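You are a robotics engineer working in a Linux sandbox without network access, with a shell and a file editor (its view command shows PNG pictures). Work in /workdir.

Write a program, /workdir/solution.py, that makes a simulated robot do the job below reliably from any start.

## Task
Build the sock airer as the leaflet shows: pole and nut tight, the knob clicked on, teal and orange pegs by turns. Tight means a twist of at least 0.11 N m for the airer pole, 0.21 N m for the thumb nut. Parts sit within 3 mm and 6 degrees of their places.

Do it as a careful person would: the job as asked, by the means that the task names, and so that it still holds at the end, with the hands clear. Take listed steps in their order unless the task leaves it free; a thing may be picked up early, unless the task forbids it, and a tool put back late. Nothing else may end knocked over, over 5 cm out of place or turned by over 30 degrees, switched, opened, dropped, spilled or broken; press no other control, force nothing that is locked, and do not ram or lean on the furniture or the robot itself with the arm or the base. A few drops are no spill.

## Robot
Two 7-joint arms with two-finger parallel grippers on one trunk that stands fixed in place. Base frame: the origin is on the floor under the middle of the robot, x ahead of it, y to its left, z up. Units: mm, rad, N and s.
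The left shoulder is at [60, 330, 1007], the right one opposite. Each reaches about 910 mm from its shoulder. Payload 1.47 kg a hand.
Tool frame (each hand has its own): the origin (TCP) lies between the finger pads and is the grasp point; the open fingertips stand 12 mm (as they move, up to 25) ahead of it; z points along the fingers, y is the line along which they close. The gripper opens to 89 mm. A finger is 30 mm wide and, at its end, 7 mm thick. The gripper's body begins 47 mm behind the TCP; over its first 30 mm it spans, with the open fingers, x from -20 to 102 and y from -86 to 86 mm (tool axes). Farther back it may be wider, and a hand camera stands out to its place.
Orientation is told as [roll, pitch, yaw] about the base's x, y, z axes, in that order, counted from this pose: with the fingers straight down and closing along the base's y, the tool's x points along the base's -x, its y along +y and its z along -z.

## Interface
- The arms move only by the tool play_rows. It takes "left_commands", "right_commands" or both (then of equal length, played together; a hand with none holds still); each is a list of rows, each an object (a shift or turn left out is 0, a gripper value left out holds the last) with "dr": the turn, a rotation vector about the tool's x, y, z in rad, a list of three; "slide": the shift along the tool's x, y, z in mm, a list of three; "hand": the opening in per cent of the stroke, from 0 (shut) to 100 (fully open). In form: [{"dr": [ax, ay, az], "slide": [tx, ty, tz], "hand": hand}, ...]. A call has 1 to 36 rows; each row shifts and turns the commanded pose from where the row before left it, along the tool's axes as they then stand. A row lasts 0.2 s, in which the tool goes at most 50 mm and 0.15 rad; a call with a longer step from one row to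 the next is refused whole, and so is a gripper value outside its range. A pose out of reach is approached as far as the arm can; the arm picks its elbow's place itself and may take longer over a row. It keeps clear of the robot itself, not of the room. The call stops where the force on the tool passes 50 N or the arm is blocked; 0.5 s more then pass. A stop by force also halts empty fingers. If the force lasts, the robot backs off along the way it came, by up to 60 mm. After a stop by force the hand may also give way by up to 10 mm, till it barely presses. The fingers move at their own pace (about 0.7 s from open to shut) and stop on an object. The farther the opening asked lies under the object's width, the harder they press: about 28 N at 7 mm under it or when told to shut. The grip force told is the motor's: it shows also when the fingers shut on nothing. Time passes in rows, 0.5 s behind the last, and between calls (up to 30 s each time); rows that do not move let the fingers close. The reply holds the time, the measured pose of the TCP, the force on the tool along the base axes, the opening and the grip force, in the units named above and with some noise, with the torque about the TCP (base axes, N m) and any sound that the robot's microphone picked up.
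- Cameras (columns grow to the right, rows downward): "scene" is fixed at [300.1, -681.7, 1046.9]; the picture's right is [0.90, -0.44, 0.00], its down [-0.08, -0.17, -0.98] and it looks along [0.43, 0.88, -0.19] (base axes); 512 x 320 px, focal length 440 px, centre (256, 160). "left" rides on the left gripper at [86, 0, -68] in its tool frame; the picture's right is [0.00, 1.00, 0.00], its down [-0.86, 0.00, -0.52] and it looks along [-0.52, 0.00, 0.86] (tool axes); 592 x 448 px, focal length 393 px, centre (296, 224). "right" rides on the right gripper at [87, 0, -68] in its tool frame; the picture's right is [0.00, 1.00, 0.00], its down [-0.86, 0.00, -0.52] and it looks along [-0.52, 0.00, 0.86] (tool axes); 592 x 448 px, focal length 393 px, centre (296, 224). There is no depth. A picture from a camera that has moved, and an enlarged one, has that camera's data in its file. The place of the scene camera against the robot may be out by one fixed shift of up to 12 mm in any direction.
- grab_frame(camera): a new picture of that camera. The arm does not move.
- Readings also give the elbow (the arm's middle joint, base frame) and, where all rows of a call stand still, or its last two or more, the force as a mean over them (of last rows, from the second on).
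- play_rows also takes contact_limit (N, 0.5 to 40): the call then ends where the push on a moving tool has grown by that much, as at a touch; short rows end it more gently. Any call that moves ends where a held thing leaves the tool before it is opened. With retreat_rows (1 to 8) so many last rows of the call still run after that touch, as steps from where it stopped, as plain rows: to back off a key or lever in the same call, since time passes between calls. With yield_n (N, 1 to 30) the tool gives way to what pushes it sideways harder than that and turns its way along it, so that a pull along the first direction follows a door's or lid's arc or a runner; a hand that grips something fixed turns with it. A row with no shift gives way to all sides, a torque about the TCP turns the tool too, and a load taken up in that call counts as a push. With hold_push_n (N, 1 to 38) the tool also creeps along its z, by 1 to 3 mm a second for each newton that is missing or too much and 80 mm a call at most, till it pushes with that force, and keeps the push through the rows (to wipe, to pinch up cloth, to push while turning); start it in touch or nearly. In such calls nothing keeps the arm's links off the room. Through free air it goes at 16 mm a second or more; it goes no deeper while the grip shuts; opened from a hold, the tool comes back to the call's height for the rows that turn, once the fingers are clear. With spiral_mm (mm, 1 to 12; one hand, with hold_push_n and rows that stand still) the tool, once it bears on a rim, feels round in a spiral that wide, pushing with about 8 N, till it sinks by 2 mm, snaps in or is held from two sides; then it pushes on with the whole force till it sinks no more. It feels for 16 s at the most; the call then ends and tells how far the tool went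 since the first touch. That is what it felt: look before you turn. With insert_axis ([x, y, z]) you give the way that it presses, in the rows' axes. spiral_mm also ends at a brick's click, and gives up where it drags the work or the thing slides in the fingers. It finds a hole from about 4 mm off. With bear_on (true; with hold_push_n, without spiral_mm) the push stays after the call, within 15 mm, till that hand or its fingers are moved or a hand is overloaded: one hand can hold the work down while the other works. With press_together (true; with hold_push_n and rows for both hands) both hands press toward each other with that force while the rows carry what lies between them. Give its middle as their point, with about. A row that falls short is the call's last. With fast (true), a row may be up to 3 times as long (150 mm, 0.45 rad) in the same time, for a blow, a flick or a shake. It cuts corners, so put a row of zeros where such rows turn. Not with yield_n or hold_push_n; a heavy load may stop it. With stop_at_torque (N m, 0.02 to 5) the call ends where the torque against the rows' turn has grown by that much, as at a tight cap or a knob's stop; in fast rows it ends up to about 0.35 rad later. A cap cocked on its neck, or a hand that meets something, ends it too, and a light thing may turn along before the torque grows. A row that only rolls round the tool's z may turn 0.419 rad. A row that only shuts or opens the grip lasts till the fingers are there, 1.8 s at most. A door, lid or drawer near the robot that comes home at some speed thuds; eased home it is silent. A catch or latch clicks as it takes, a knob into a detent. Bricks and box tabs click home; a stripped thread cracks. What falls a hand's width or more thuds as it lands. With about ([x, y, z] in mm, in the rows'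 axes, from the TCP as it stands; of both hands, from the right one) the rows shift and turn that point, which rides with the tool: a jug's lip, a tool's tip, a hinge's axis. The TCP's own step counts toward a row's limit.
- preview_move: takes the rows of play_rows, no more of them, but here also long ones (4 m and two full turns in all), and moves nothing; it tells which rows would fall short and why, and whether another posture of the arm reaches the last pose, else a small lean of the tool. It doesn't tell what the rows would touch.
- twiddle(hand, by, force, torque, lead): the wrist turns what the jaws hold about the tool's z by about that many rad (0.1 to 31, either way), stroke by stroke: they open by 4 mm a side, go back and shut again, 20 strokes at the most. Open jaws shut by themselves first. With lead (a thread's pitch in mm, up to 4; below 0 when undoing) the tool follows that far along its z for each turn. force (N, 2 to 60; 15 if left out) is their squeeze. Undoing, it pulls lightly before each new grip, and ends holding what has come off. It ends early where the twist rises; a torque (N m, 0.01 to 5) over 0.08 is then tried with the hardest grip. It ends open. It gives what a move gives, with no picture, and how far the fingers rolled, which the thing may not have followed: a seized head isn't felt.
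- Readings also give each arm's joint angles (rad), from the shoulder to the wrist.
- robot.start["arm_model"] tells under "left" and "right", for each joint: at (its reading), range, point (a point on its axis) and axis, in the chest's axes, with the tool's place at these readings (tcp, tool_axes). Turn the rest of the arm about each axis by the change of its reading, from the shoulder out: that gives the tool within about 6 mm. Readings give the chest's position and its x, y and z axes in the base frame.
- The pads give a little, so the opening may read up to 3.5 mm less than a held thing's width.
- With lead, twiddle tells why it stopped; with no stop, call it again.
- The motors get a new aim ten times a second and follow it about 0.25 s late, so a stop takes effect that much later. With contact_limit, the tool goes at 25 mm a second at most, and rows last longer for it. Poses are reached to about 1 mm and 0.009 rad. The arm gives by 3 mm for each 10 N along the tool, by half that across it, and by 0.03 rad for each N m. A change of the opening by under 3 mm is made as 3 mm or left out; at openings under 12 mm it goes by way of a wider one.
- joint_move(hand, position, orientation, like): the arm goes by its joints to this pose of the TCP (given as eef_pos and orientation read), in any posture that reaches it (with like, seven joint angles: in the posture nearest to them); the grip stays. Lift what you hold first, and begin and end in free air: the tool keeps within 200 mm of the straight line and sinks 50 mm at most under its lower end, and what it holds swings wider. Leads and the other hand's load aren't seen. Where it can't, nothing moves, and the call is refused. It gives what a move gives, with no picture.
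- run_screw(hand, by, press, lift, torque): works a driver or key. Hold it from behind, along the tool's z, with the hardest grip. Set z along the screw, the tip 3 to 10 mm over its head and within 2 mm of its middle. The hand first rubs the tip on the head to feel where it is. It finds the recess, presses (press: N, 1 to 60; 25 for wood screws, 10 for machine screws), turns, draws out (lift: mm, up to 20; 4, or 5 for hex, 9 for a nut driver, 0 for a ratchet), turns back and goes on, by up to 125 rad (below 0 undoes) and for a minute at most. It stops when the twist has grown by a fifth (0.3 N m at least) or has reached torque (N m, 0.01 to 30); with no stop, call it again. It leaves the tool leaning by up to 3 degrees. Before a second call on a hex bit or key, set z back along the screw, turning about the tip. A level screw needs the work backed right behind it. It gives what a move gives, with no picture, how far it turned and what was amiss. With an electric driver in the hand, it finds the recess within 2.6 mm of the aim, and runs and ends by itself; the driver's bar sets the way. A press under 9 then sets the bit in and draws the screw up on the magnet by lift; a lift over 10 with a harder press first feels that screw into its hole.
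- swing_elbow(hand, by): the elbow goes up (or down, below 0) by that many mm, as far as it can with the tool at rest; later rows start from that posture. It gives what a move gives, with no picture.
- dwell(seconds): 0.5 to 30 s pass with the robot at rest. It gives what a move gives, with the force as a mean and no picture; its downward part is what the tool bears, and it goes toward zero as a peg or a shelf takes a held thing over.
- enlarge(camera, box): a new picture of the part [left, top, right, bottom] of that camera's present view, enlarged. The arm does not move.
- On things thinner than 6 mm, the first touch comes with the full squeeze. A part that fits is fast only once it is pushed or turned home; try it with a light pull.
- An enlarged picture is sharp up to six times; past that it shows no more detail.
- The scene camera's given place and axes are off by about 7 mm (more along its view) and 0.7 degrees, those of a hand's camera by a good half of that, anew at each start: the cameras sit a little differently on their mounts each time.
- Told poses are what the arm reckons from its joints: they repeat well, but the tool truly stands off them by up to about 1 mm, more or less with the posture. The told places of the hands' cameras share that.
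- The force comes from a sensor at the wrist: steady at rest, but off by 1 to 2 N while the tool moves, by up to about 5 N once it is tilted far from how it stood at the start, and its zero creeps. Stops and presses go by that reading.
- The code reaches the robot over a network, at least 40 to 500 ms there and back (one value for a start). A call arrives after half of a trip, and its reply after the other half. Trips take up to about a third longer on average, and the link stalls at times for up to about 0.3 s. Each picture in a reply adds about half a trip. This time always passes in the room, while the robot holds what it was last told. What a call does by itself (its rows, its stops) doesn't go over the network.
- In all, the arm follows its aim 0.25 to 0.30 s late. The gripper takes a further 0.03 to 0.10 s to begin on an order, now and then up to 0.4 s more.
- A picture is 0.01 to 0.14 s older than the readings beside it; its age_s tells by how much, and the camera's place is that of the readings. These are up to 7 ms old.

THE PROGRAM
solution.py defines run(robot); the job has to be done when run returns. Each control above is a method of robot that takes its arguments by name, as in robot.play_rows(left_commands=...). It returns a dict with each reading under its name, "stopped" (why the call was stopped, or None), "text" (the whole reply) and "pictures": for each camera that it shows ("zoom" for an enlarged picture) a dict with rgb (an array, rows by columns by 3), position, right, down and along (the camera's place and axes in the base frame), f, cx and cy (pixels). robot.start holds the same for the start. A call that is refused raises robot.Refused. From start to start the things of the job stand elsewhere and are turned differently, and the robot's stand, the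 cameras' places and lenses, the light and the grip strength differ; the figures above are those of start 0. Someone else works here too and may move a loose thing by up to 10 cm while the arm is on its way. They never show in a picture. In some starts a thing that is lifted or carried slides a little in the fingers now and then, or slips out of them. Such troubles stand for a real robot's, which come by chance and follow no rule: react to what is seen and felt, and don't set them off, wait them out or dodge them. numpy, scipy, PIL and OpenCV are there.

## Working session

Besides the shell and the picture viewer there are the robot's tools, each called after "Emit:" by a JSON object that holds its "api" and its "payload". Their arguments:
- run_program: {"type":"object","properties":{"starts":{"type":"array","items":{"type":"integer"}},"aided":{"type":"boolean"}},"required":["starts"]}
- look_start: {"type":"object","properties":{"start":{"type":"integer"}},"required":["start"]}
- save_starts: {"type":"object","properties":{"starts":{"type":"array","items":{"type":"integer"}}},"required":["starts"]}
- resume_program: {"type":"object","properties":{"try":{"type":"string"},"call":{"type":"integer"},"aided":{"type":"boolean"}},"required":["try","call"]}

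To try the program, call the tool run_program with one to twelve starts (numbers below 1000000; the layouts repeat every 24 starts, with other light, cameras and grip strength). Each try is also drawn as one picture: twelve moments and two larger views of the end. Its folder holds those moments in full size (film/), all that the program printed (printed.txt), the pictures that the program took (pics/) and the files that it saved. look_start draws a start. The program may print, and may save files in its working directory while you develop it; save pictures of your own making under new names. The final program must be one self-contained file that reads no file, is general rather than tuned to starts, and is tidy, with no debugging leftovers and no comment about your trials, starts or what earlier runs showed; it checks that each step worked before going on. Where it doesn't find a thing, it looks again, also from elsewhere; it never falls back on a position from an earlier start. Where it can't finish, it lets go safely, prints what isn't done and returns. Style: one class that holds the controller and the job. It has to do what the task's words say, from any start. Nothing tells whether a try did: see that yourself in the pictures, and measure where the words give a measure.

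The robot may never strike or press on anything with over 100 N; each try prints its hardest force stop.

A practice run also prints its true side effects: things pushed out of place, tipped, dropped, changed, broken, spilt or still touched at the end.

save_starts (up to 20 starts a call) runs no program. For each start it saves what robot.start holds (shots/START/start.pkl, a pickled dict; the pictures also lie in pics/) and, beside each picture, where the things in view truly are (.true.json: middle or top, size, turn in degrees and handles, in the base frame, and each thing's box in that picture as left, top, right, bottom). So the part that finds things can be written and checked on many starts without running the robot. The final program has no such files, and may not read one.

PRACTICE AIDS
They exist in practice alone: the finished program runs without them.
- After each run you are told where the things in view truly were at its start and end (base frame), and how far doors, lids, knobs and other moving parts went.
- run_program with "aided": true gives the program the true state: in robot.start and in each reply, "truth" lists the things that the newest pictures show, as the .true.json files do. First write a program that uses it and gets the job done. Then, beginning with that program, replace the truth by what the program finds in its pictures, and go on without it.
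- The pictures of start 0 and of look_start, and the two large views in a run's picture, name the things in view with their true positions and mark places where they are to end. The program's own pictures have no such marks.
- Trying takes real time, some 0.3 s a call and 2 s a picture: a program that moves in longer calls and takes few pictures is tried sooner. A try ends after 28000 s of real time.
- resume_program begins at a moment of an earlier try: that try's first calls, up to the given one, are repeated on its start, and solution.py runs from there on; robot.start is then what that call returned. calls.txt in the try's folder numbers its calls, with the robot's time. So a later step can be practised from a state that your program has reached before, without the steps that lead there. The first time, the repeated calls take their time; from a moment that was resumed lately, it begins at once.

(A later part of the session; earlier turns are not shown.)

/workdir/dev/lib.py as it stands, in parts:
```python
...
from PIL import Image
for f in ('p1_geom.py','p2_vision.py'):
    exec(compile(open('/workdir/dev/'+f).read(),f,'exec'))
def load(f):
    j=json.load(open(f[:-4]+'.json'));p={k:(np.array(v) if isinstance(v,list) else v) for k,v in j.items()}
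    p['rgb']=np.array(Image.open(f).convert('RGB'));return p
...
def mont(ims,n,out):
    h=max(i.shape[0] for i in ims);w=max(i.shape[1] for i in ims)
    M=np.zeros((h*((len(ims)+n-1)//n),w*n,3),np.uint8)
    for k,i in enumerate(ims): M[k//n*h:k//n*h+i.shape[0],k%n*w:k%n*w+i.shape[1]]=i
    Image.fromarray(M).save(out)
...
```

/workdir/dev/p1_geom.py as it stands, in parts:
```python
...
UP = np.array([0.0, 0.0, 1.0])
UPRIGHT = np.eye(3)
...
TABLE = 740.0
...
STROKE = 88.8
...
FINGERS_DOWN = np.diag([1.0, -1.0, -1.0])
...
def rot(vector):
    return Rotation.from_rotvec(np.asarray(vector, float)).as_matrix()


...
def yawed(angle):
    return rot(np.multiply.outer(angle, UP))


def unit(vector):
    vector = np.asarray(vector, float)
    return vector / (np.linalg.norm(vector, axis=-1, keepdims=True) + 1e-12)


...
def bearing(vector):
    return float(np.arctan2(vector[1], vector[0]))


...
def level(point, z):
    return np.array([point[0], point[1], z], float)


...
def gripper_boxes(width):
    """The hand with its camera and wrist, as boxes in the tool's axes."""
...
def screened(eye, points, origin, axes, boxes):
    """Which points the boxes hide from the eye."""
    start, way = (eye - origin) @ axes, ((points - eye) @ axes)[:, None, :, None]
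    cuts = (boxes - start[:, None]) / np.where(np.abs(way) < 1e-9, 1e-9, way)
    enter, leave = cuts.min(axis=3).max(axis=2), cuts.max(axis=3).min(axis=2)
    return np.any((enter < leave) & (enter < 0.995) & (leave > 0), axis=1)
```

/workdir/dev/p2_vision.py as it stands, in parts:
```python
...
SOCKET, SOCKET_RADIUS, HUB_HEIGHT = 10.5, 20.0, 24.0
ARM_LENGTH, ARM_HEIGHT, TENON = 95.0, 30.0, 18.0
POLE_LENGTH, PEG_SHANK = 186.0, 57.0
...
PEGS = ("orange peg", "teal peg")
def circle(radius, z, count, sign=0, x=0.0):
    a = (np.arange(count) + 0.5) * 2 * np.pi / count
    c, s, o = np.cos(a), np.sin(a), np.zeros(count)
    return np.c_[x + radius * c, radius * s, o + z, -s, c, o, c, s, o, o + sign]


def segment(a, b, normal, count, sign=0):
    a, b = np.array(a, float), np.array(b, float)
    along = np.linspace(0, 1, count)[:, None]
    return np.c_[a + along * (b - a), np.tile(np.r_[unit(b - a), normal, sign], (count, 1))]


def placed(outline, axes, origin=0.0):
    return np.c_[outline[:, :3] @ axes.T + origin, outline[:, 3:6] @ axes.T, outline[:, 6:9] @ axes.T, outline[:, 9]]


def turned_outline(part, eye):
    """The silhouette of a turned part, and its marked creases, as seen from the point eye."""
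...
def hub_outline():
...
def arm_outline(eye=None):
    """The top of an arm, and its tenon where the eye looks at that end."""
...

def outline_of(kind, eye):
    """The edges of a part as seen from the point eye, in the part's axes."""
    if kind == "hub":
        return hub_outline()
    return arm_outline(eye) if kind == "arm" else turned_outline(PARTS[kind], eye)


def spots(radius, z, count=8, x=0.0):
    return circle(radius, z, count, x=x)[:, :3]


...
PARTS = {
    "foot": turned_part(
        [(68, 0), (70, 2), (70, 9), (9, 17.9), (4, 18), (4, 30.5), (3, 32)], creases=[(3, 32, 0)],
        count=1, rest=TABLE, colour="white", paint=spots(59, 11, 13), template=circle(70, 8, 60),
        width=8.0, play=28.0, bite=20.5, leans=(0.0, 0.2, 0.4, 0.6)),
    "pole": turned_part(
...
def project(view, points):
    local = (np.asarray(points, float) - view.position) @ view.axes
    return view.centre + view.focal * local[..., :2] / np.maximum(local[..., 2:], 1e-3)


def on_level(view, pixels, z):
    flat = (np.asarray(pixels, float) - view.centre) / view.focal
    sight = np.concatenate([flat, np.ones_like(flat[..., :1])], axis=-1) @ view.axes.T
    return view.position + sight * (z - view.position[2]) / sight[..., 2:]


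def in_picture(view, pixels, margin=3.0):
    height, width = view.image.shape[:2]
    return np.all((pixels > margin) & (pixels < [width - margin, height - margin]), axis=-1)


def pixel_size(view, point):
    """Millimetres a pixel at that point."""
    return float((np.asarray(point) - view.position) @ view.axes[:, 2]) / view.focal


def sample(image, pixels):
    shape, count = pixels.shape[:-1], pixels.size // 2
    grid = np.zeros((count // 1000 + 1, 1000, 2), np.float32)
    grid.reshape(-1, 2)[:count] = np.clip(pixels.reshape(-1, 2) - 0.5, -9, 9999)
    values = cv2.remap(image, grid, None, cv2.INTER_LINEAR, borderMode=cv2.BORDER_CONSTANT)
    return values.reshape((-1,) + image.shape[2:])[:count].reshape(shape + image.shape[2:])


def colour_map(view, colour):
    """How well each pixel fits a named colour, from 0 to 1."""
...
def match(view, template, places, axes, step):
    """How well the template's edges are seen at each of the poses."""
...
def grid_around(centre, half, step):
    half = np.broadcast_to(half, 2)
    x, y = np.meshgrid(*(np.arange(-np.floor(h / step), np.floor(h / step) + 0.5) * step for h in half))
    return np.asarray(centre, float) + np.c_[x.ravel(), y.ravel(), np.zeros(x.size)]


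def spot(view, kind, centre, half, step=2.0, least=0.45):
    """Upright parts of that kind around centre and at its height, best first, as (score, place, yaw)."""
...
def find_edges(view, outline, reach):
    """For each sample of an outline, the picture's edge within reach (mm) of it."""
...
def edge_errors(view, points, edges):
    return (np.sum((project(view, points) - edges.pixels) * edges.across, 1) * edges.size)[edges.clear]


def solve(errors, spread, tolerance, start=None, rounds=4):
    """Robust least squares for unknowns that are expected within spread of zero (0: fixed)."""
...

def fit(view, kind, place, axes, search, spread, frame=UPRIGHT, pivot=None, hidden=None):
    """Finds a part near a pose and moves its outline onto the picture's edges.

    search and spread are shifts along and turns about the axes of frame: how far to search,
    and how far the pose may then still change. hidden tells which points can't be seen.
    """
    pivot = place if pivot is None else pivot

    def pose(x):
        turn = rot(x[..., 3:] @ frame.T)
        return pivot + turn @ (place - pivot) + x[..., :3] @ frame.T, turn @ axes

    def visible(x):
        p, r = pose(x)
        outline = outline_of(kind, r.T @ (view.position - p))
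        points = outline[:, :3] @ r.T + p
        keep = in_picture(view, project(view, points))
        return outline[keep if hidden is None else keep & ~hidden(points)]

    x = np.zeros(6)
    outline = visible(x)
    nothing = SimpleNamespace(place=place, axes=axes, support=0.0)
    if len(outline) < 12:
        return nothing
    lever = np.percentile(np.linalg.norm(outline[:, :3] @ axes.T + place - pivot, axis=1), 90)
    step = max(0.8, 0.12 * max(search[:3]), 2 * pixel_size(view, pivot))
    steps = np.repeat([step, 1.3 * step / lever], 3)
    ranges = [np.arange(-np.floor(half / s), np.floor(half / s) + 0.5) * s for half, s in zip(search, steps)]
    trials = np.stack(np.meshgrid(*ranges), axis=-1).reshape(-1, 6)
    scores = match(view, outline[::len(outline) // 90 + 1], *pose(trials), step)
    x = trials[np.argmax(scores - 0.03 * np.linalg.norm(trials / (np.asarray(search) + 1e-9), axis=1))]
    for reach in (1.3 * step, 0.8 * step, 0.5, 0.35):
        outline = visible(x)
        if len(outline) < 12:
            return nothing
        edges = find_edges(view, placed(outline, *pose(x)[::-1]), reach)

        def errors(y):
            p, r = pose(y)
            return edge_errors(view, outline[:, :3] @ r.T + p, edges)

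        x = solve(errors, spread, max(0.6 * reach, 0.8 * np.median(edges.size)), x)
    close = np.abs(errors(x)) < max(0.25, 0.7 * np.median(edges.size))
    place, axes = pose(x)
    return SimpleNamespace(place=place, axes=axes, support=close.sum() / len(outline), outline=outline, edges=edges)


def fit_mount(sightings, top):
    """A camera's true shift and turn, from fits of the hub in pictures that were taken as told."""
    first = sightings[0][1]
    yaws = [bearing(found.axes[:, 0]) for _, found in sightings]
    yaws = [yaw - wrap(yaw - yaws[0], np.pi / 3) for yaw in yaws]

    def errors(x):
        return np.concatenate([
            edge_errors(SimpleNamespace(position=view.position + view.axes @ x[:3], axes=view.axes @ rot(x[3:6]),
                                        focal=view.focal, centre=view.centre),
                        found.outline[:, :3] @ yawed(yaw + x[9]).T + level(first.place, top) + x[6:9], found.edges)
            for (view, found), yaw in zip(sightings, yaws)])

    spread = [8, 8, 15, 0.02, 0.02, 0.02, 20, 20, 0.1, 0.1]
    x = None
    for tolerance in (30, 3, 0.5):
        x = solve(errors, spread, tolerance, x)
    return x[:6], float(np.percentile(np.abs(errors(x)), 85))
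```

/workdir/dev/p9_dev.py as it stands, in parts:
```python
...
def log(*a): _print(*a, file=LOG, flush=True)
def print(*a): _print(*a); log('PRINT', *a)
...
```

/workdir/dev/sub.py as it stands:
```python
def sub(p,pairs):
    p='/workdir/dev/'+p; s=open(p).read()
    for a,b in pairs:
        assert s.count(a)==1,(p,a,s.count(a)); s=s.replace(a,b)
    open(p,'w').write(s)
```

View /tmp/a.png

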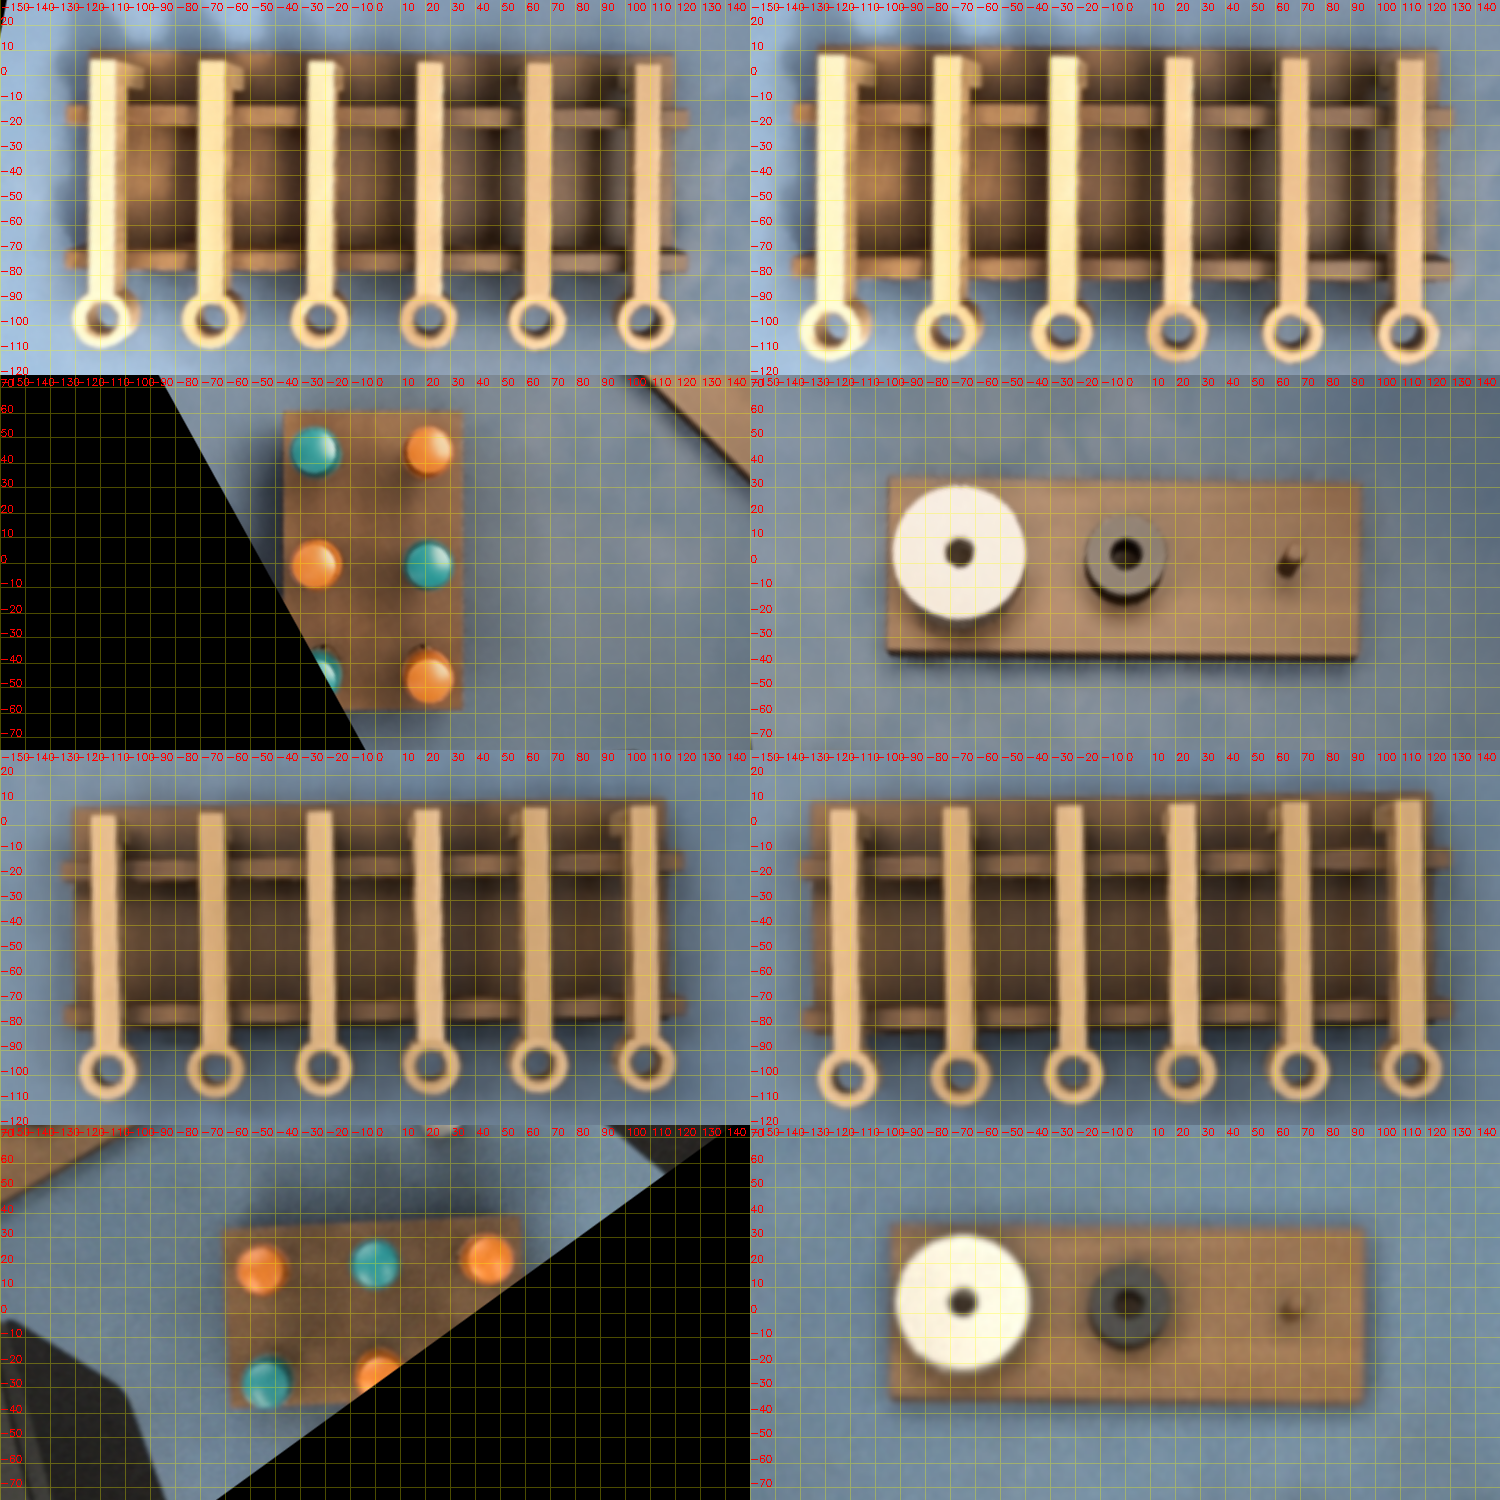

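```bash
cd /workdir; mkdir -p bak4; cp dev/p*.py bak4/
cat > /tmp/e.py <<'E'
exec(open('/workdir/dev/sub.py').read())
sub('p2_vision.py',[
('''def outline_of(kind, eye):
    """The edges of a part as seen from the point eye, in the part's axes."""
    if kind == "hub":
        return hub_outline()
    return arm_outline(eye) if kind == "arm" else turned_outline(PARTS[kind], eye)
''','''def tumbled_arm_outline(eye):
    """The edges of an arm as seen from any side."""
    top, side = ARM_HEIGHT - 0.2, 4.8
    corners = np.array([(85, 0, top), (-side, 0, top), (-side, 0, 1), (side, 0, 1), (side, 0, TENON + 0.2), (85, 0, TENON + 0.2)])
    across = np.array([0, side, 0])
    edges = [segment(a + s * across, b + s * across, (0, s, 0), int(np.linalg.norm(b - a) / 4) + 4)[1:-1]
             for a, b in zip(corners, corners[1:]) for s in (-1, 1)]
    edges += [segment(corner - across, corner + across, UP, 7)[1:-1] for corner in corners[1:4]]
    ring = SimpleNamespace(profile=[(10.9, 0), (10.9, 12)], bore=[(6.5, 0), (6.5, 12)], creases=[])
    centre = np.array([ARM_LENGTH, 0, TENON])
    ring = placed(turned_outline(ring, eye - centre), UPRIGHT, centre)[::2]
    outline = np.vstack(edges + [ring[ring[:, 0] > 86]])
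    return outline[~screened(eye, outline[:, :3], 0.0, UPRIGHT, PARTS["arm"].boxes[:2] * 0.97 + 0.3)]


def outline_of(kind, eye, tumbled=False):
    """The edges of a part as seen from the point eye, in the part's axes. A tumbled part may show any side."""
    if kind == "arm":
        return tumbled_arm_outline(eye) if tumbled else arm_outline(eye)
    if kind == "hub" and eye[2] > HUB_HEIGHT + 20 * tumbled:
        return np.vstack([hub_outline(), turned_outline(PARTS[kind], eye)]) if tumbled else hub_outline()
    return turned_outline(PARTS[kind], eye)
'''),
('''def fit(view, kind, place, axes, search, spread, frame=UPRIGHT, pivot=None, hidden=None):
    """Finds a part near a pose and moves its outline onto the picture's edges.

    search and spread are shifts along and turns about the axes of frame: how far to search,
    and how far the pose may then still change. hidden tells which points can't be seen.
    """''','''def fit(views, kind, place, axes, search, spread, frame=UPRIGHT, pivot=None, hidden=None, tumbled=False):
    """Finds a part near a pose and moves its outline onto the edges in the pictures.

    search and spread are shifts along and turns about the axes of frame: how far to search,
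    and how far the pose may then still change. hidden tells which points a view can't see.
    """'''),
])
s=open('/workdir/dev/p2_vision.py').read()
a=s.index('    def visible(x):'); b=s.index('def fit_mount')
s=s[:a]+'''    def visible(x):
        p, r = pose(x)
        seen = []
        for view in views:
            outline = outline_of(kind, r.T @ (view.position - p), tumbled)
            points = outline[:, :3] @ r.T + p
            keep = in_picture(view, project(view, points))
            outline = outline[keep if hidden is None else keep & ~hidden(view, points)]
            seen += [SimpleNamespace(view=view, outline=outline)] if len(outline) >= 12 else []
        return seen

    def errors(x):
        p, r = pose(x)
        return np.concatenate([edge_errors(s.view, s.outline[:, :3] @ r.T + p, s.edges) for s in seen])

    nothing = SimpleNamespace(place=place, axes=axes, support=0.0, count=0)
    seen = visible(np.zeros(6))
    if not seen:
        return nothing
    lever = np.percentile(np.linalg.norm(seen[0].outline[:, :3] @ axes.T + place - pivot, axis=1), 90)
    step = max(0.8, 0.12 * max(search[:3]), (3 if tumbled else 2) * max(pixel_size(s.view, pivot) for s in seen))
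    steps = np.repeat([step, 1.3 * step / lever], 3)
    ranges = [np.arange(-np.floor(half / s), np.floor(half / s) + 0.5) * s for half, s in zip(search, steps)]
    trials = np.stack(np.meshgrid(*ranges), axis=-1).reshape(-1, 6)
    scores = np.mean([match(s.view, s.outline[::len(s.outline) // 90 + 1], *pose(trials), step) for s in seen], axis=0)
    x = trials[np.argmax(scores - 0.03 * np.linalg.norm(trials / (np.asarray(search) + 1e-9), axis=1))]
    for reach in (3.0, 2.5, 2.0, 1.5, 1.2) if tumbled else (1.3 * step, 0.8 * step, 0.5, 0.35):
        seen = visible(x)
        if not seen:
            return nothing
        for s in seen:
            s.edges = find_edges(s.view, placed(s.outline, *pose(x)[::-1]), reach)
        size = max(np.median(s.edges.size) for s in seen)
        x = solve(errors, spread, max(0.6 * reach, 0.8 * size), x)
    close = np.sum(np.abs(errors(x)) < max(0.8 if tumbled else 0.25, 0.7 * size))
    count = sum(len(s.outline) for s in seen)
    place, axes = pose(x)
    return SimpleNamespace(place=place, axes=axes, support=close / count, count=count, seen=seen)


'''+s[b:]
s=s.replace('''    first = sightings[0][1]
    yaws = [bearing(found.axes[:, 0]) for _, found in sightings]
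''','''    yaws = [bearing(found.axes[:, 0]) for found in sightings]
''').replace('''            edge_errors(SimpleNamespace(position=view.position + view.axes @ x[:3], axes=view.axes @ rot(x[3:6]),
                                        focal=view.focal, centre=view.centre),
                        found.outline[:, :3] @ yawed(yaw + x[9]).T + level(first.place, top) + x[6:9], found.edges)
            for (view, found), yaw in zip(sightings, yaws)])''','''            edge_errors(SimpleNamespace(position=s.view.position + s.view.axes @ x[:3], axes=s.view.axes @ rot(x[3:6]),
                                        focal=s.view.focal, centre=s.view.centre),
                        s.outline[:, :3] @ yawed(yaw + x[9]).T + level(sightings[0].place, TABLE) + x[6:9], s.edges)
            for found, yaw in zip(sightings, yaws) for s in found.seen])''').replace('def fit_mount(sightings, top):','def fit_mount(sightings):')
open('/workdir/dev/p2_vision.py','w').write(s)
E
python3 /tmp/e.py
cat > dev/p2b_stray.py <<'E'


# ---------------------------------------------------------------- parts that lie anyhow

def coats(kind):
    """A part's colours, each with points of its surface that have it."""
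    part = PARTS[kind]
    z = part.shell[:, 2]
    if kind == "arm":
        return [("pale", part.shell[part.shell[:, 0] < 80][::3]),
                ("pale", np.vstack([spots(9.5, z, 8, ARM_LENGTH) for z in (TENON + 1, ARM_HEIGHT - 1)])),
                ("pale", np.vstack([spots(5, z, 4) for z in (2, 9)]))]
    if kind in PEGS:
        return [(part.colour, part.shell[z > PEG_SHANK][::2]), ("pale", part.shell[z < PEG_SHANK][::3])]
    points = part.shell[z <= 104]
    return [(part.colour, points[::len(points) // 45 + 1])]


def covered(view, bodies):
    """Where the bodies, each given as origin, axes and boxes, appear in a picture."""
    mask = np.zeros(view.image.shape[:2], np.uint8)
    for origin, axes, boxes in bodies:
        for box in boxes + [-2.0, 2.0]:
            corners = np.stack(np.meshgrid(*box), -1).reshape(-1, 3) @ axes.T + origin
            if np.min((corners - view.position) @ view.axes[:, 2]) > 10:
                cv2.fillConvexPoly(mask, cv2.convexHull(np.int32(project(view, corners))), 1)
    return mask > 0


def evidence(view, colour, radius, known):
    """Above 0 where a patch of that colour and about that radius is seen, below 0 where none is, 0 on known things."""
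    span = radius / pixel_size(view, on_level(view, view.centre, TABLE))
    paint = colour_map(view, "wood" if colour == "pale" else colour)
    if colour == "pale":
        light = np.log(view.image[..., 0] + 0.5 * view.image[..., 1] + 10)
        disc = cv2.getStructuringElement(cv2.MORPH_ELLIPSE, (2 * int(span) + 3,) * 2)
        paint = paint * np.clip(2 * cv2.morphologyEx(light, cv2.MORPH_TOPHAT, disc) - 0.2, 0, 1)
    alike = covered(view, [body for shade, body in known if shade == colour.replace("pale", "wood")])
    others = covered(view, [body for _, body in known] + [view.fingers])
    paint = paint * ~alike
    standing_out = paint - 0.9 * cv2.GaussianBlur(paint, (0, 0), 1.3 * span) * paint - 0.25
    return cv2.GaussianBlur(np.where(others, np.maximum(standing_out, 0), standing_out), (0, 0), 1.5)


def seek(views, kind, seeds, known):
    """The pose, with its middle near one of the seeds, in which a part best covers its colours in the views."""
    part, marks = PARTS[kind], coats(kind)
    middle = marks[0][1].mean(0)
    maps = {colour: [evidence(view, colour, part.radius, known) for view in views] for colour, _ in marks}
    chance = np.random.default_rng(0)

    def seen(colour, points):
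        return sum(sample(field, project(view, points)) for view, field in zip(views, maps[colour]))

    seeds = seeds[np.argsort(-seen(marks[0][0], seeds))[:1200]]
    middles = np.repeat(seeds, 20, axis=0)
    axes = Rotation.from_quat(chance.normal(size=(len(middles), 4))).as_matrix()
    long = np.array([1.0, 0, 0]) if kind == "arm" else UP
    for stride in np.geomspace(4.0, 0.4, 16):
        posed = [middles[:, None] + (points - middle) @ axes.transpose(0, 2, 1) for _, points in marks]
        sunk = np.maximum(TABLE - 2 - np.min([points[..., 2].min(1) for points in posed], axis=0), 0)
        scores = np.mean([seen(colour, points).mean(1) for (colour, _), points in zip(marks, posed)], axis=0) - 0.03 * sunk
        order = np.argsort(-scores)
        cells = np.c_[np.round(middles[order] / 12), np.round(axes[order] @ long * 2), np.round(axes[order, :, 2])]
        order = order[np.sort(np.unique(cells, axis=0, return_index=True)[1])[:int(60 * stride) + 20]]
        best = middles[order[0]] - axes[order[0]] @ middle, axes[order[0]], scores[order[0]]
        parents = np.resize(order, 2500)
        noise = chance.normal(size=(len(parents), 7)) * stride * (np.arange(len(parents)) >= len(order))[:, None]
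        middles = middles[parents] + 0.7 * noise[:, :3]
        axes = axes[parents] @ rot(noise[:, 3:6] / max(part.height, 50 * long[0]) * 2 + 0.2 * noise[:, 6:] * long)
    return best


def fit_tumbled(views, kind, place, axes, known):
    """Fits a part's edges from that pose and from the same turned over, and gives the better fit."""
    middle = coats(kind)[0][1].mean(0) * ([1, 0, 1] if kind == "arm" else UP)
    pivot = place + axes @ middle

    def hidden(view, points):
        return np.any([screened(view.position, points + 2 * UP, *body) for body in [view.fingers] + [b for _, b in known]], 0)

    fits = []
    for turned in [axes] if kind == "arm" or kind in PEGS else [axes, axes @ FINGERS_DOWN]:
        fits.append(fit(views, kind, pivot - turned @ middle, turned, [0, 0, 3, 0, 0, 0.55 * (kind == "hub")],
                        [5, 5, 5, 0.2, 0.2, 0.2 * (kind in ("hub", "arm"))], turned, pivot, hidden, tumbled=True))
    return max(fits, key=lambda found: (found.support - 0.5) * found.count)
E
cat > dev/tloc.py <<'E'
exec(open('/workdir/dev/lib.py').read())
exec(compile(open('/workdir/dev/p2b_stray.py').read(),'p2b','exec'))
import time
CAM=np.array([[0,-.856,-.517],[1,0,0],[0,-.517,.856]])
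def prep(f):
    c=pickle.load(open(f,'rb'))
    for v in c['far']+c['near']:
        v.image=v.image.astype(np.float32); ax=v.axes@CAM.T
        v.fingers=(v.position-ax@[86,0,-68],ax,gripper_boxes(STROKE)[:8])
    known=[(PARTS[t.kind].colour,(t.place,t.axes,PARTS[t.kind].boxes)) for t in c['things']]
    known+=[('wood',(t.place,t.axes,PARTS[t.kind].boxes[:3])) for t in c['things'] if t.kind in PEGS]
    ck=pickle.load(open(min(glob.glob(os.path.dirname(f)+'/ck_*'),key=lambda f:float(os.path.basename(f).split('_')[1])),'rb'))[1]
    arms=[t for t in ck['things'] if t.kind=='arm']
    O=np.mean([a.place for a in arms],0); X=unit(np.mean([a.axes[:,0] for a in arms],0))
    known.append(('wood',(O,yawed(bearing(X)),np.array([[(13,21),(-124,124),(0,18)],[(70.5,78.5),(-124,124),(0,18)]]))))
    return c,known
def body(kind,f): return [(PARTS[kind].colour,(f.place,f.axes,PARTS[kind].boxes))]
def draw(v,kind,place,axes):
    o=outline_of(kind,axes.T@(v.position-place),True); im=v.image.astype(np.uint8).copy()
    for p in project(v,o[:,:3]@axes.T+place):
        if np.abs(p).max()<5000: cv2.circle(im,(int(p[0]*16-8),int(p[1]*16-8)),22,(0,255,0),-1,cv2.LINE_AA,4)
    return im
ims=[]
for run in sys.argv[1:]:
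    old=[]
    for f in sorted(glob.glob(f'/workdir/runs/031_start{run}/case_*.pkl')):
        c,known=prep(f); kind=c['kind']; known+=old; t0=time.time()
        seeds=np.vstack([grid_around((700,100,z),(250,600),5) for z in range(745,800,7)])
        p,a,s=seek(c['far'],kind,seeds,known); mid=p+a@coats(kind)[0][1].mean(0); t1=time.time()
        tr=c['truth']
        line=f"{run}/{f[-5]} {kind:10s} far {s:.2f} mid={mid.round()} tilt={np.degrees(np.arccos(a[2,2])):.0f} truth={tr and (tr['centre'],tr['tilt'])} t={t1-t0:.0f}"
        views=c['near'] or c['far']
        if c['near']:
            seeds=np.vstack([grid_around(mid+z*UP,30,3) for z in range(-15,16,3)])
            p,a,s=seek(views,kind,seeds,known); line+=f' near {s:.2f} tilt={np.degrees(np.arccos(a[2,2])):.0f}'
        g=fit_tumbled(views,kind,p,a,known); sh=PARTS[kind].shell@g.axes.T+g.place
        bc=g.place+g.axes@(np.array([50.5,0,15]) if kind=='arm' else UP*PARTS[kind].height/2)
        print(line,f'fit {g.support:.2f}/{g.count} c={bc.round()} tilt={np.degrees(np.arccos(g.axes[2,2])):.0f} low={sh[:,2].min():.1f} t={time.time()-t1:.0f}',flush=True)
        old+=body(kind,g)
        v=c['near'][1] if c['near'] else min(views,key=lambda v:np.linalg.norm(project(v,bc)-v.centre))
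        im=draw(v,kind,g.place,g.axes)
        if not c['near']: im=cv2.resize(cv2.getRectSubPix(im,(222,168),tuple(project(v,bc).clip(0,600))),(592,448),interpolation=cv2.INTER_CUBIC)
        im=cv2.resize(im,(370,280),interpolation=cv2.INTER_AREA); cv2.putText(im,f'{run}/{f[-5]} {g.support:.2f}',(3,14),0,.5,(255,255,0),1); ims.append(im)
mont(ims,6,f'/tmp/loc{sys.argv[1]}.png')
E
export OMP_NUM_THREADS=1; (python3 dev/tloc.py 41 42 43 44 > /tmp/o1 2>&1 & python3 dev/tloc.py 45 46 48 53 > /tmp/o2 2>&1; wait); cat /tmp/o1 /tmp/o2
```

```text
41/0 arm        far 0.80 mid=[575.  78. 779.] tilt=67 truth=([575.0, 558.0, 762.0], 0) t=2 near 0.00 tilt=131 fit 0.00/0 c=[581. 111. 776.] tilt=131 low=741.8 t=2
41/1 orange peg far 1.00 mid=[ 618. -130.  747.] tilt=104 truth=([613.0, -103.0, 747.0], 87) t=1 near 1.19 tilt=89 fit 0.90/628 c=[ 613. -102.  747.] tilt=86 low=739.8 t=1
41/2 teal peg   far 0.15 mid=[446. 594. 771.] tilt=144 truth=([660.0, -114.0, 800.0], 21) t=1 near 0.00 tilt=139 fit 0.00/0 c=[440. 591. 773.] tilt=139 low=740.1 t=1
41/3 orange peg far 0.47 mid=[ 683. -139.  808.] tilt=55 truth=([682.0, -140.0, 782.0], 0) t=1 near 0.59 tilt=55 fit 0.39/533 c=[ 704. -129.  792.] tilt=53 low=766.5 t=1
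41/4 teal peg   far 0.64 mid=[ 620. -132.  753.] tilt=82 truth=([598.0, -186.0, 747.0], 87) t=1 near 0.72 tilt=92 fit 0.51/534 c=[ 620. -147.  748.] tilt=93 low=737.3 t=1
42/0 arm        far 1.05 mid=[625. 318. 765.] tilt=23 truth=([619.0, 329.0, 747.0], 10) t=2 near 1.12 tilt=18 fit 0.97/446 c=[620. 329. 747.] tilt=10 low=739.9 t=2
42/1 arm        far 0.85 mid=[759. 438. 756.] tilt=88 truth=([776.0, 428.0, 751.0], 90) t=1 near 1.22 tilt=86 fit 0.95/479 c=[777. 428. 750.] tilt=89 low=740.3 t=2
42/2 arm        far 0.55 mid=[576.  24. 779.] tilt=71 truth=([556.0, 451.0, 780.0], 180) t=1 near 0.00 tilt=125 fit 0.00/0 c=[573.  51. 775.] tilt=125 low=747.6 t=1
42/3 disc       far 2.69 mid=[801.  34. 756.] tilt=28 truth=([800.0, 34.0, 753.0], 0) t=1 near 1.89 tilt=14 fit 0.98/513 c=[800.  34. 753.] tilt=180 low=748.2 t=1
42/4 nut        far 1.28 mid=[534. 120. 751.] tilt=91 truth=None t=1 fit 0.37/269 c=[531. 119. 748.] tilt=86 low=733.6 t=1
42/5 knob       far 0.67 mid=[ 621. -230.  754.] tilt=158 truth=None t=1 fit 0.65/104 c=[ 622. -227.  758.] tilt=166 low=742.4 t=1
43/0 pole       far 0.79 mid=[ 819. -101.  782.] tilt=39 truth=None t=1 fit 0.14/484 c=[ 842. -109.  749.] tilt=142 low=673.6 t=1
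43/1 bush       far 1.52 mid=[ 647. -139.  754.] tilt=100 truth=([886.0, -74.0, 745.0], 180) t=1 near 0.00 tilt=147 fit 0.00/0 c=[ 619. -171.  754.] tilt=147 low=741.6 t=1
43/2 hub        far 1.62 mid=[ 699. -138.  768.] tilt=89 truth=([523.0, 282.0, 752.0], 0) t=1 near 0.00 tilt=150 fit 0.00/0 c=[ 731. -154.  771.] tilt=150 low=745.7 t=1
43/3 disc       far 0.92 mid=[516. 134. 763.] tilt=93 truth=([771.0, -14.0, 750.0], 169) t=1 near 0.00 tilt=101 fit 0.00/0 c=[497. 144. 771.] tilt=101 low=744.2 t=1
43/4 nut        far 2.25 mid=[723. -43. 753.] tilt=98 truth=None t=1 fit 0.38/780 c=[727. -44. 754.] tilt=98 low=738.6 t=1
43/5 knob       far 1.50 mid=[511. -68. 753.] tilt=156 truth=None t=1 fit 0.57/276 c=[511. -67. 757.] tilt=142 low=741.8 t=1
44/0 arm        far 0.60 mid=[780.  38. 771.] tilt=82 truth=([645.0, 422.0, 762.0], 0) t=2 near 0.00 tilt=111 fit 0.00/0 c=[777.  55. 764.] tilt=111 low=747.0 t=2
44/1 arm        far 0.82 mid=[763.  48. 782.] tilt=113 truth=([817.0, 449.0, 748.0], 90) t=2 near 0.00 tilt=93 fit 0.00/0 c=[769.  85. 771.] tilt=93 low=755.1 t=2
44/2 arm        far 0.81 mid=[724. 370. 771.] tilt=148 truth=([710.0, 372.0, 765.0], 14) t=2 near 1.03 tilt=159 fit 0.47/590 c=[713. 372. 775.] tilt=159 low=740.6 t=2
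44/3 disc       far 1.05 mid=[750. -39. 761.] tilt=68 truth=([704.0, 93.0, 745.0], 0) t=1 near 0.23 tilt=61 fit 0.33/393 c=[738.  -4. 757.] tilt=117 low=732.5 t=1
44/4 nut        far 1.48 mid=[759.  44. 753.] tilt=67 truth=None t=1 fit 0.38/678 c=[757.  46. 751.] tilt=119 low=735.2 t=1
44/5 knob       far 1.54 mid=[ 561. -133.  753.] tilt=162 truth=None t=1 fit 0.68/300 c=[ 560. -133.  749.] tilt=29 low=731.9 t=1
45/0 arm        far 0.85 mid=[649. 360. 753.] tilt=176 truth=([636.0, 366.0, 747.0], 10) t=2 near 1.08 tilt=179 fit 0.55/589 c=[635. 367. 756.] tilt=180 low=741.1 t=2
45/1 arm        far 0.70 mid=[748. 460. 800.] tilt=94 truth=([760.0, 447.0, 770.0], 90) t=1 near 0.97 tilt=19 fit 0.33/528 c=[753. 451. 765.] tilt=17 low=752.4 t=2
45/2 arm        far 0.57 mid=[696. 450. 778.] tilt=102 truth=([699.0, 466.0, 780.0], 180) t=1 near 0.75 tilt=169 fit 0.97/556 c=[700. 467. 780.] tilt=180 low=765.1 t=2
45/3 disc       far 1.89 mid=[644.  99. 753.] tilt=145 truth=([642.0, 101.0, 745.0], 0) t=1 near 1.63 tilt=150 fit 0.91/577 c=[642. 101. 745.] tilt=1 low=740.0 t=1
45/4 nut        far 1.50 mid=[657.  97. 753.] tilt=85 truth=None t=1 fit 0.26/430 c=[661.  98. 747.] tilt=91 low=732.3 t=1
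45/5 knob       far 1.47 mid=[541.  76. 755.] tilt=16 truth=None t=1 fit 0.64/253 c=[543.  76. 758.] tilt=167 low=742.5 t=1
46/0 arm        far 1.11 mid=[693. 292. 761.] tilt=18 truth=([692.0, 306.0, 748.0], 90) t=2 near 1.18 tilt=87 fit 0.96/570 c=[693. 307. 749.] tilt=89 low=740.7 t=2
46/1 orange peg far 0.88 mid=[602. 111. 748.] tilt=85 truth=([631.0, 111.0, 747.0], 87) t=1 near 1.08 tilt=84 fit 0.82/533 c=[632. 112. 746.] tilt=84 low=736.9 t=1
46/2 teal peg   far 1.29 mid=[676.  35. 747.] tilt=94 truth=([678.0, 5.0, 747.0], 87) t=1 near 1.23 tilt=87 fit 0.84/607 c=[679.   4. 746.] tilt=84 low=737.0 t=1
46/3 orange peg far 0.98 mid=[565.  65. 747.] tilt=102 truth=([577.0, 40.0, 747.0], 87) t=1 near 1.01 tilt=81 fit 0.86/555 c=[578.  40. 747.] tilt=85 low=738.9 t=1
46/4 teal peg   far 0.27 mid=[ 641. -150.  806.] tilt=108 truth=([643.0, -149.0, 782.0], 0) t=1 near 0.53 tilt=66 fit 0.43/561 c=[ 669. -144.  794.] tilt=65 low=774.9 t=1
48/0 pole       far 0.50 mid=[585.   7. 793.] tilt=33 truth=None t=1 fit 0.07/637 c=[574. -14. 760.] tilt=145 low=682.0 t=2
48/1 hub        far 1.91 mid=[767. -54. 768.] tilt=93 truth=([565.0, -140.0, 752.0], 0) t=1 near 0.00 tilt=132 fit 0.00/0 c=[770. -52. 776.] tilt=132 low=746.4 t=1
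48/2 disc       far 1.78 mid=[779.   7. 752.] tilt=152 truth=([780.0, 7.0, 753.0], 0) t=1 near 1.14 tilt=12 fit 0.98/463 c=[780.   7. 753.] tilt=180 low=747.8 t=1
48/3 nut        far 1.62 mid=[791.  18. 757.] tilt=64 truth=None t=1 fit 0.28/506 c=[789.  15. 757.] tilt=79 low=742.1 t=1
48/4 knob       far 0.00 mid=[617. 187. 774.] tilt=153 truth=None t=1 fit 0.18/211 c=[617. 187. 775.] tilt=29 low=757.6 t=1
53/0 arm        far 0.66 mid=[602. -30. 779.] tilt=59 truth=([630.0, 482.0, 762.0], 0) t=2 near 0.00 tilt=64 fit 0.00/0 c=[564.  16. 784.] tilt=64 low=745.0 t=2
53/1 arm        far 0.82 mid=[679. 410. 761.] tilt=168 truth=([678.0, 392.0, 755.0], 180) t=2 near 1.29 tilt=175 fit 0.98/561 c=[678. 393. 755.] tilt=180 low=739.7 t=2
53/2 arm        far 0.64 mid=[725. 525. 755.] tilt=176 truth=([737.0, 539.0, 753.0], 90) t=1 near 1.20 tilt=19 fit 0.37/515 c=[742. 533. 756.] tilt=23 low=737.9 t=2
53/3 disc       far 2.76 mid=[775.   2. 756.] tilt=28 truth=([775.0, 1.0, 753.0], 0) t=1 near 1.86 tilt=22 fit 0.92/636 c=[774.   1. 753.] tilt=0 low=747.7 t=1
53/4 nut        far 2.19 mid=[600. -16. 753.] tilt=87 truth=None t=1 fit 0.26/365 c=[598. -18. 754.] tilt=99 low=738.2 t=1
53/5 knob       far 0.00 mid=[605. 181. 783.] tilt=29 truth=None t=1 fit 0.26/129 c=[607. 183. 786.] tilt=29 low=768.5 t=1
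```

```bash
cd /workdir; cat > /tmp/v5.py <<'E'
exec(open('/workdir/dev/lib.py').read())
for s,k in [(42,3),(48,2),(53,3),(45,3),(43,2),(48,1)]:
    c=pickle.load(open(f'runs/031_start{s}/case_{k}.pkl','rb')); kind=c['kind']
    P=np.array(c['truth']['centre'])-UP*PARTS[kind].height/2; out=[]
    for v in c['far']+c['near']:
        v.image=v.image.astype(np.float32)
        h=spot(v,kind,P,12,1.)
        if h:
            f=fit([v],kind,h[0][1],yawed(h[0][2]),[2,2,0,0,0,0],[5,5,0,0,0,.1*(kind=='hub')])
            out.append(f'{(f.place-P)[:2].round(1)}@{project(v,P).round().astype(int)}')
        else: out.append('-')
    print(s,kind,' '.join(out))
E
python3 /tmp/v5.py
```

```text
42 disc [ 0.3 -0.8]@[328  30] - - [ 0.2 -0. ]@[443 193] [ 0.8 -0.7]@[247  93] [1.1 0.7]@[128 188] [ 1.8 -0.3]@[46 77] [ 0.1 -1.6]@[345  76] [ 0.4 -0.5]@[293 226] [ 0.7 -0.4]@[294 233] [ 0.2 -0.1]@[301 224] [ 0.4 -0.6]@[287 227]
48 disc [-0.6  0. ]@[367  39] - - [-0.7  1. ]@[480 204] [ 1.6 -0. ]@[265 121] [0.8 0.4]@[146 213] [1.3 0.1]@[ 79 102] [ 0.8 -0.3]@[358 111] [ 0.2 -0.3]@[294 222] [-0.  -0.6]@[293 227] [ 0.4 -0.1]@[301 222] [ 0.5 -0.3]@[286 221]
53 disc [-1.  -0.7]@[370  50] - - [-1.4  0.2]@[484 216] [-0.9 -0.2]@[275 119] [-1.5 -0.5]@[150 216] [-1.4 -0.3]@[84 99] [-1.1 -0.3]@[367 110] [-1.   0.1]@[297 224] [-1.7 -0.2]@[296 230] [-1.2  0. ]@[304 225] [-0.8  0.2]@[290 227]
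45 disc [ 1.  -0.3]@[313 189] - - [ 0.6 -1.9]@[425 354] [-0.2  1.5]@[152 225] - - [0.3 0.2]@[205 176] [ 0.4 -0.3]@[297 225] [ 0.4 -0.7]@[297 231] [ 1.  -0.3]@[303 226] [ 0.1 -0.1]@[290 223]
43 hub [-0.9 -0.3]@[174 354] [ 0.7 -0.6]@[388 333] - - - - - - [ 0.8 -0.5]@[295 226] [ 0.1 -0.9]@[297 239] [ 1.1 -0.4]@[312 228] [0.4 0.2]@[279 227]
48 hub [-1.8  1. ]@[560 198] - - - [-0.7 -0.3]@[359 343] - [-0.3 -0.6]@[231 321] [-0.9 -0.4]@[396 378] [-0.7 -0.2]@[293 222] [-0.7 -0.5]@[293 237] [-0.7 -0.3]@[311 223] [-0.4 -0.8]@[276 222]
```

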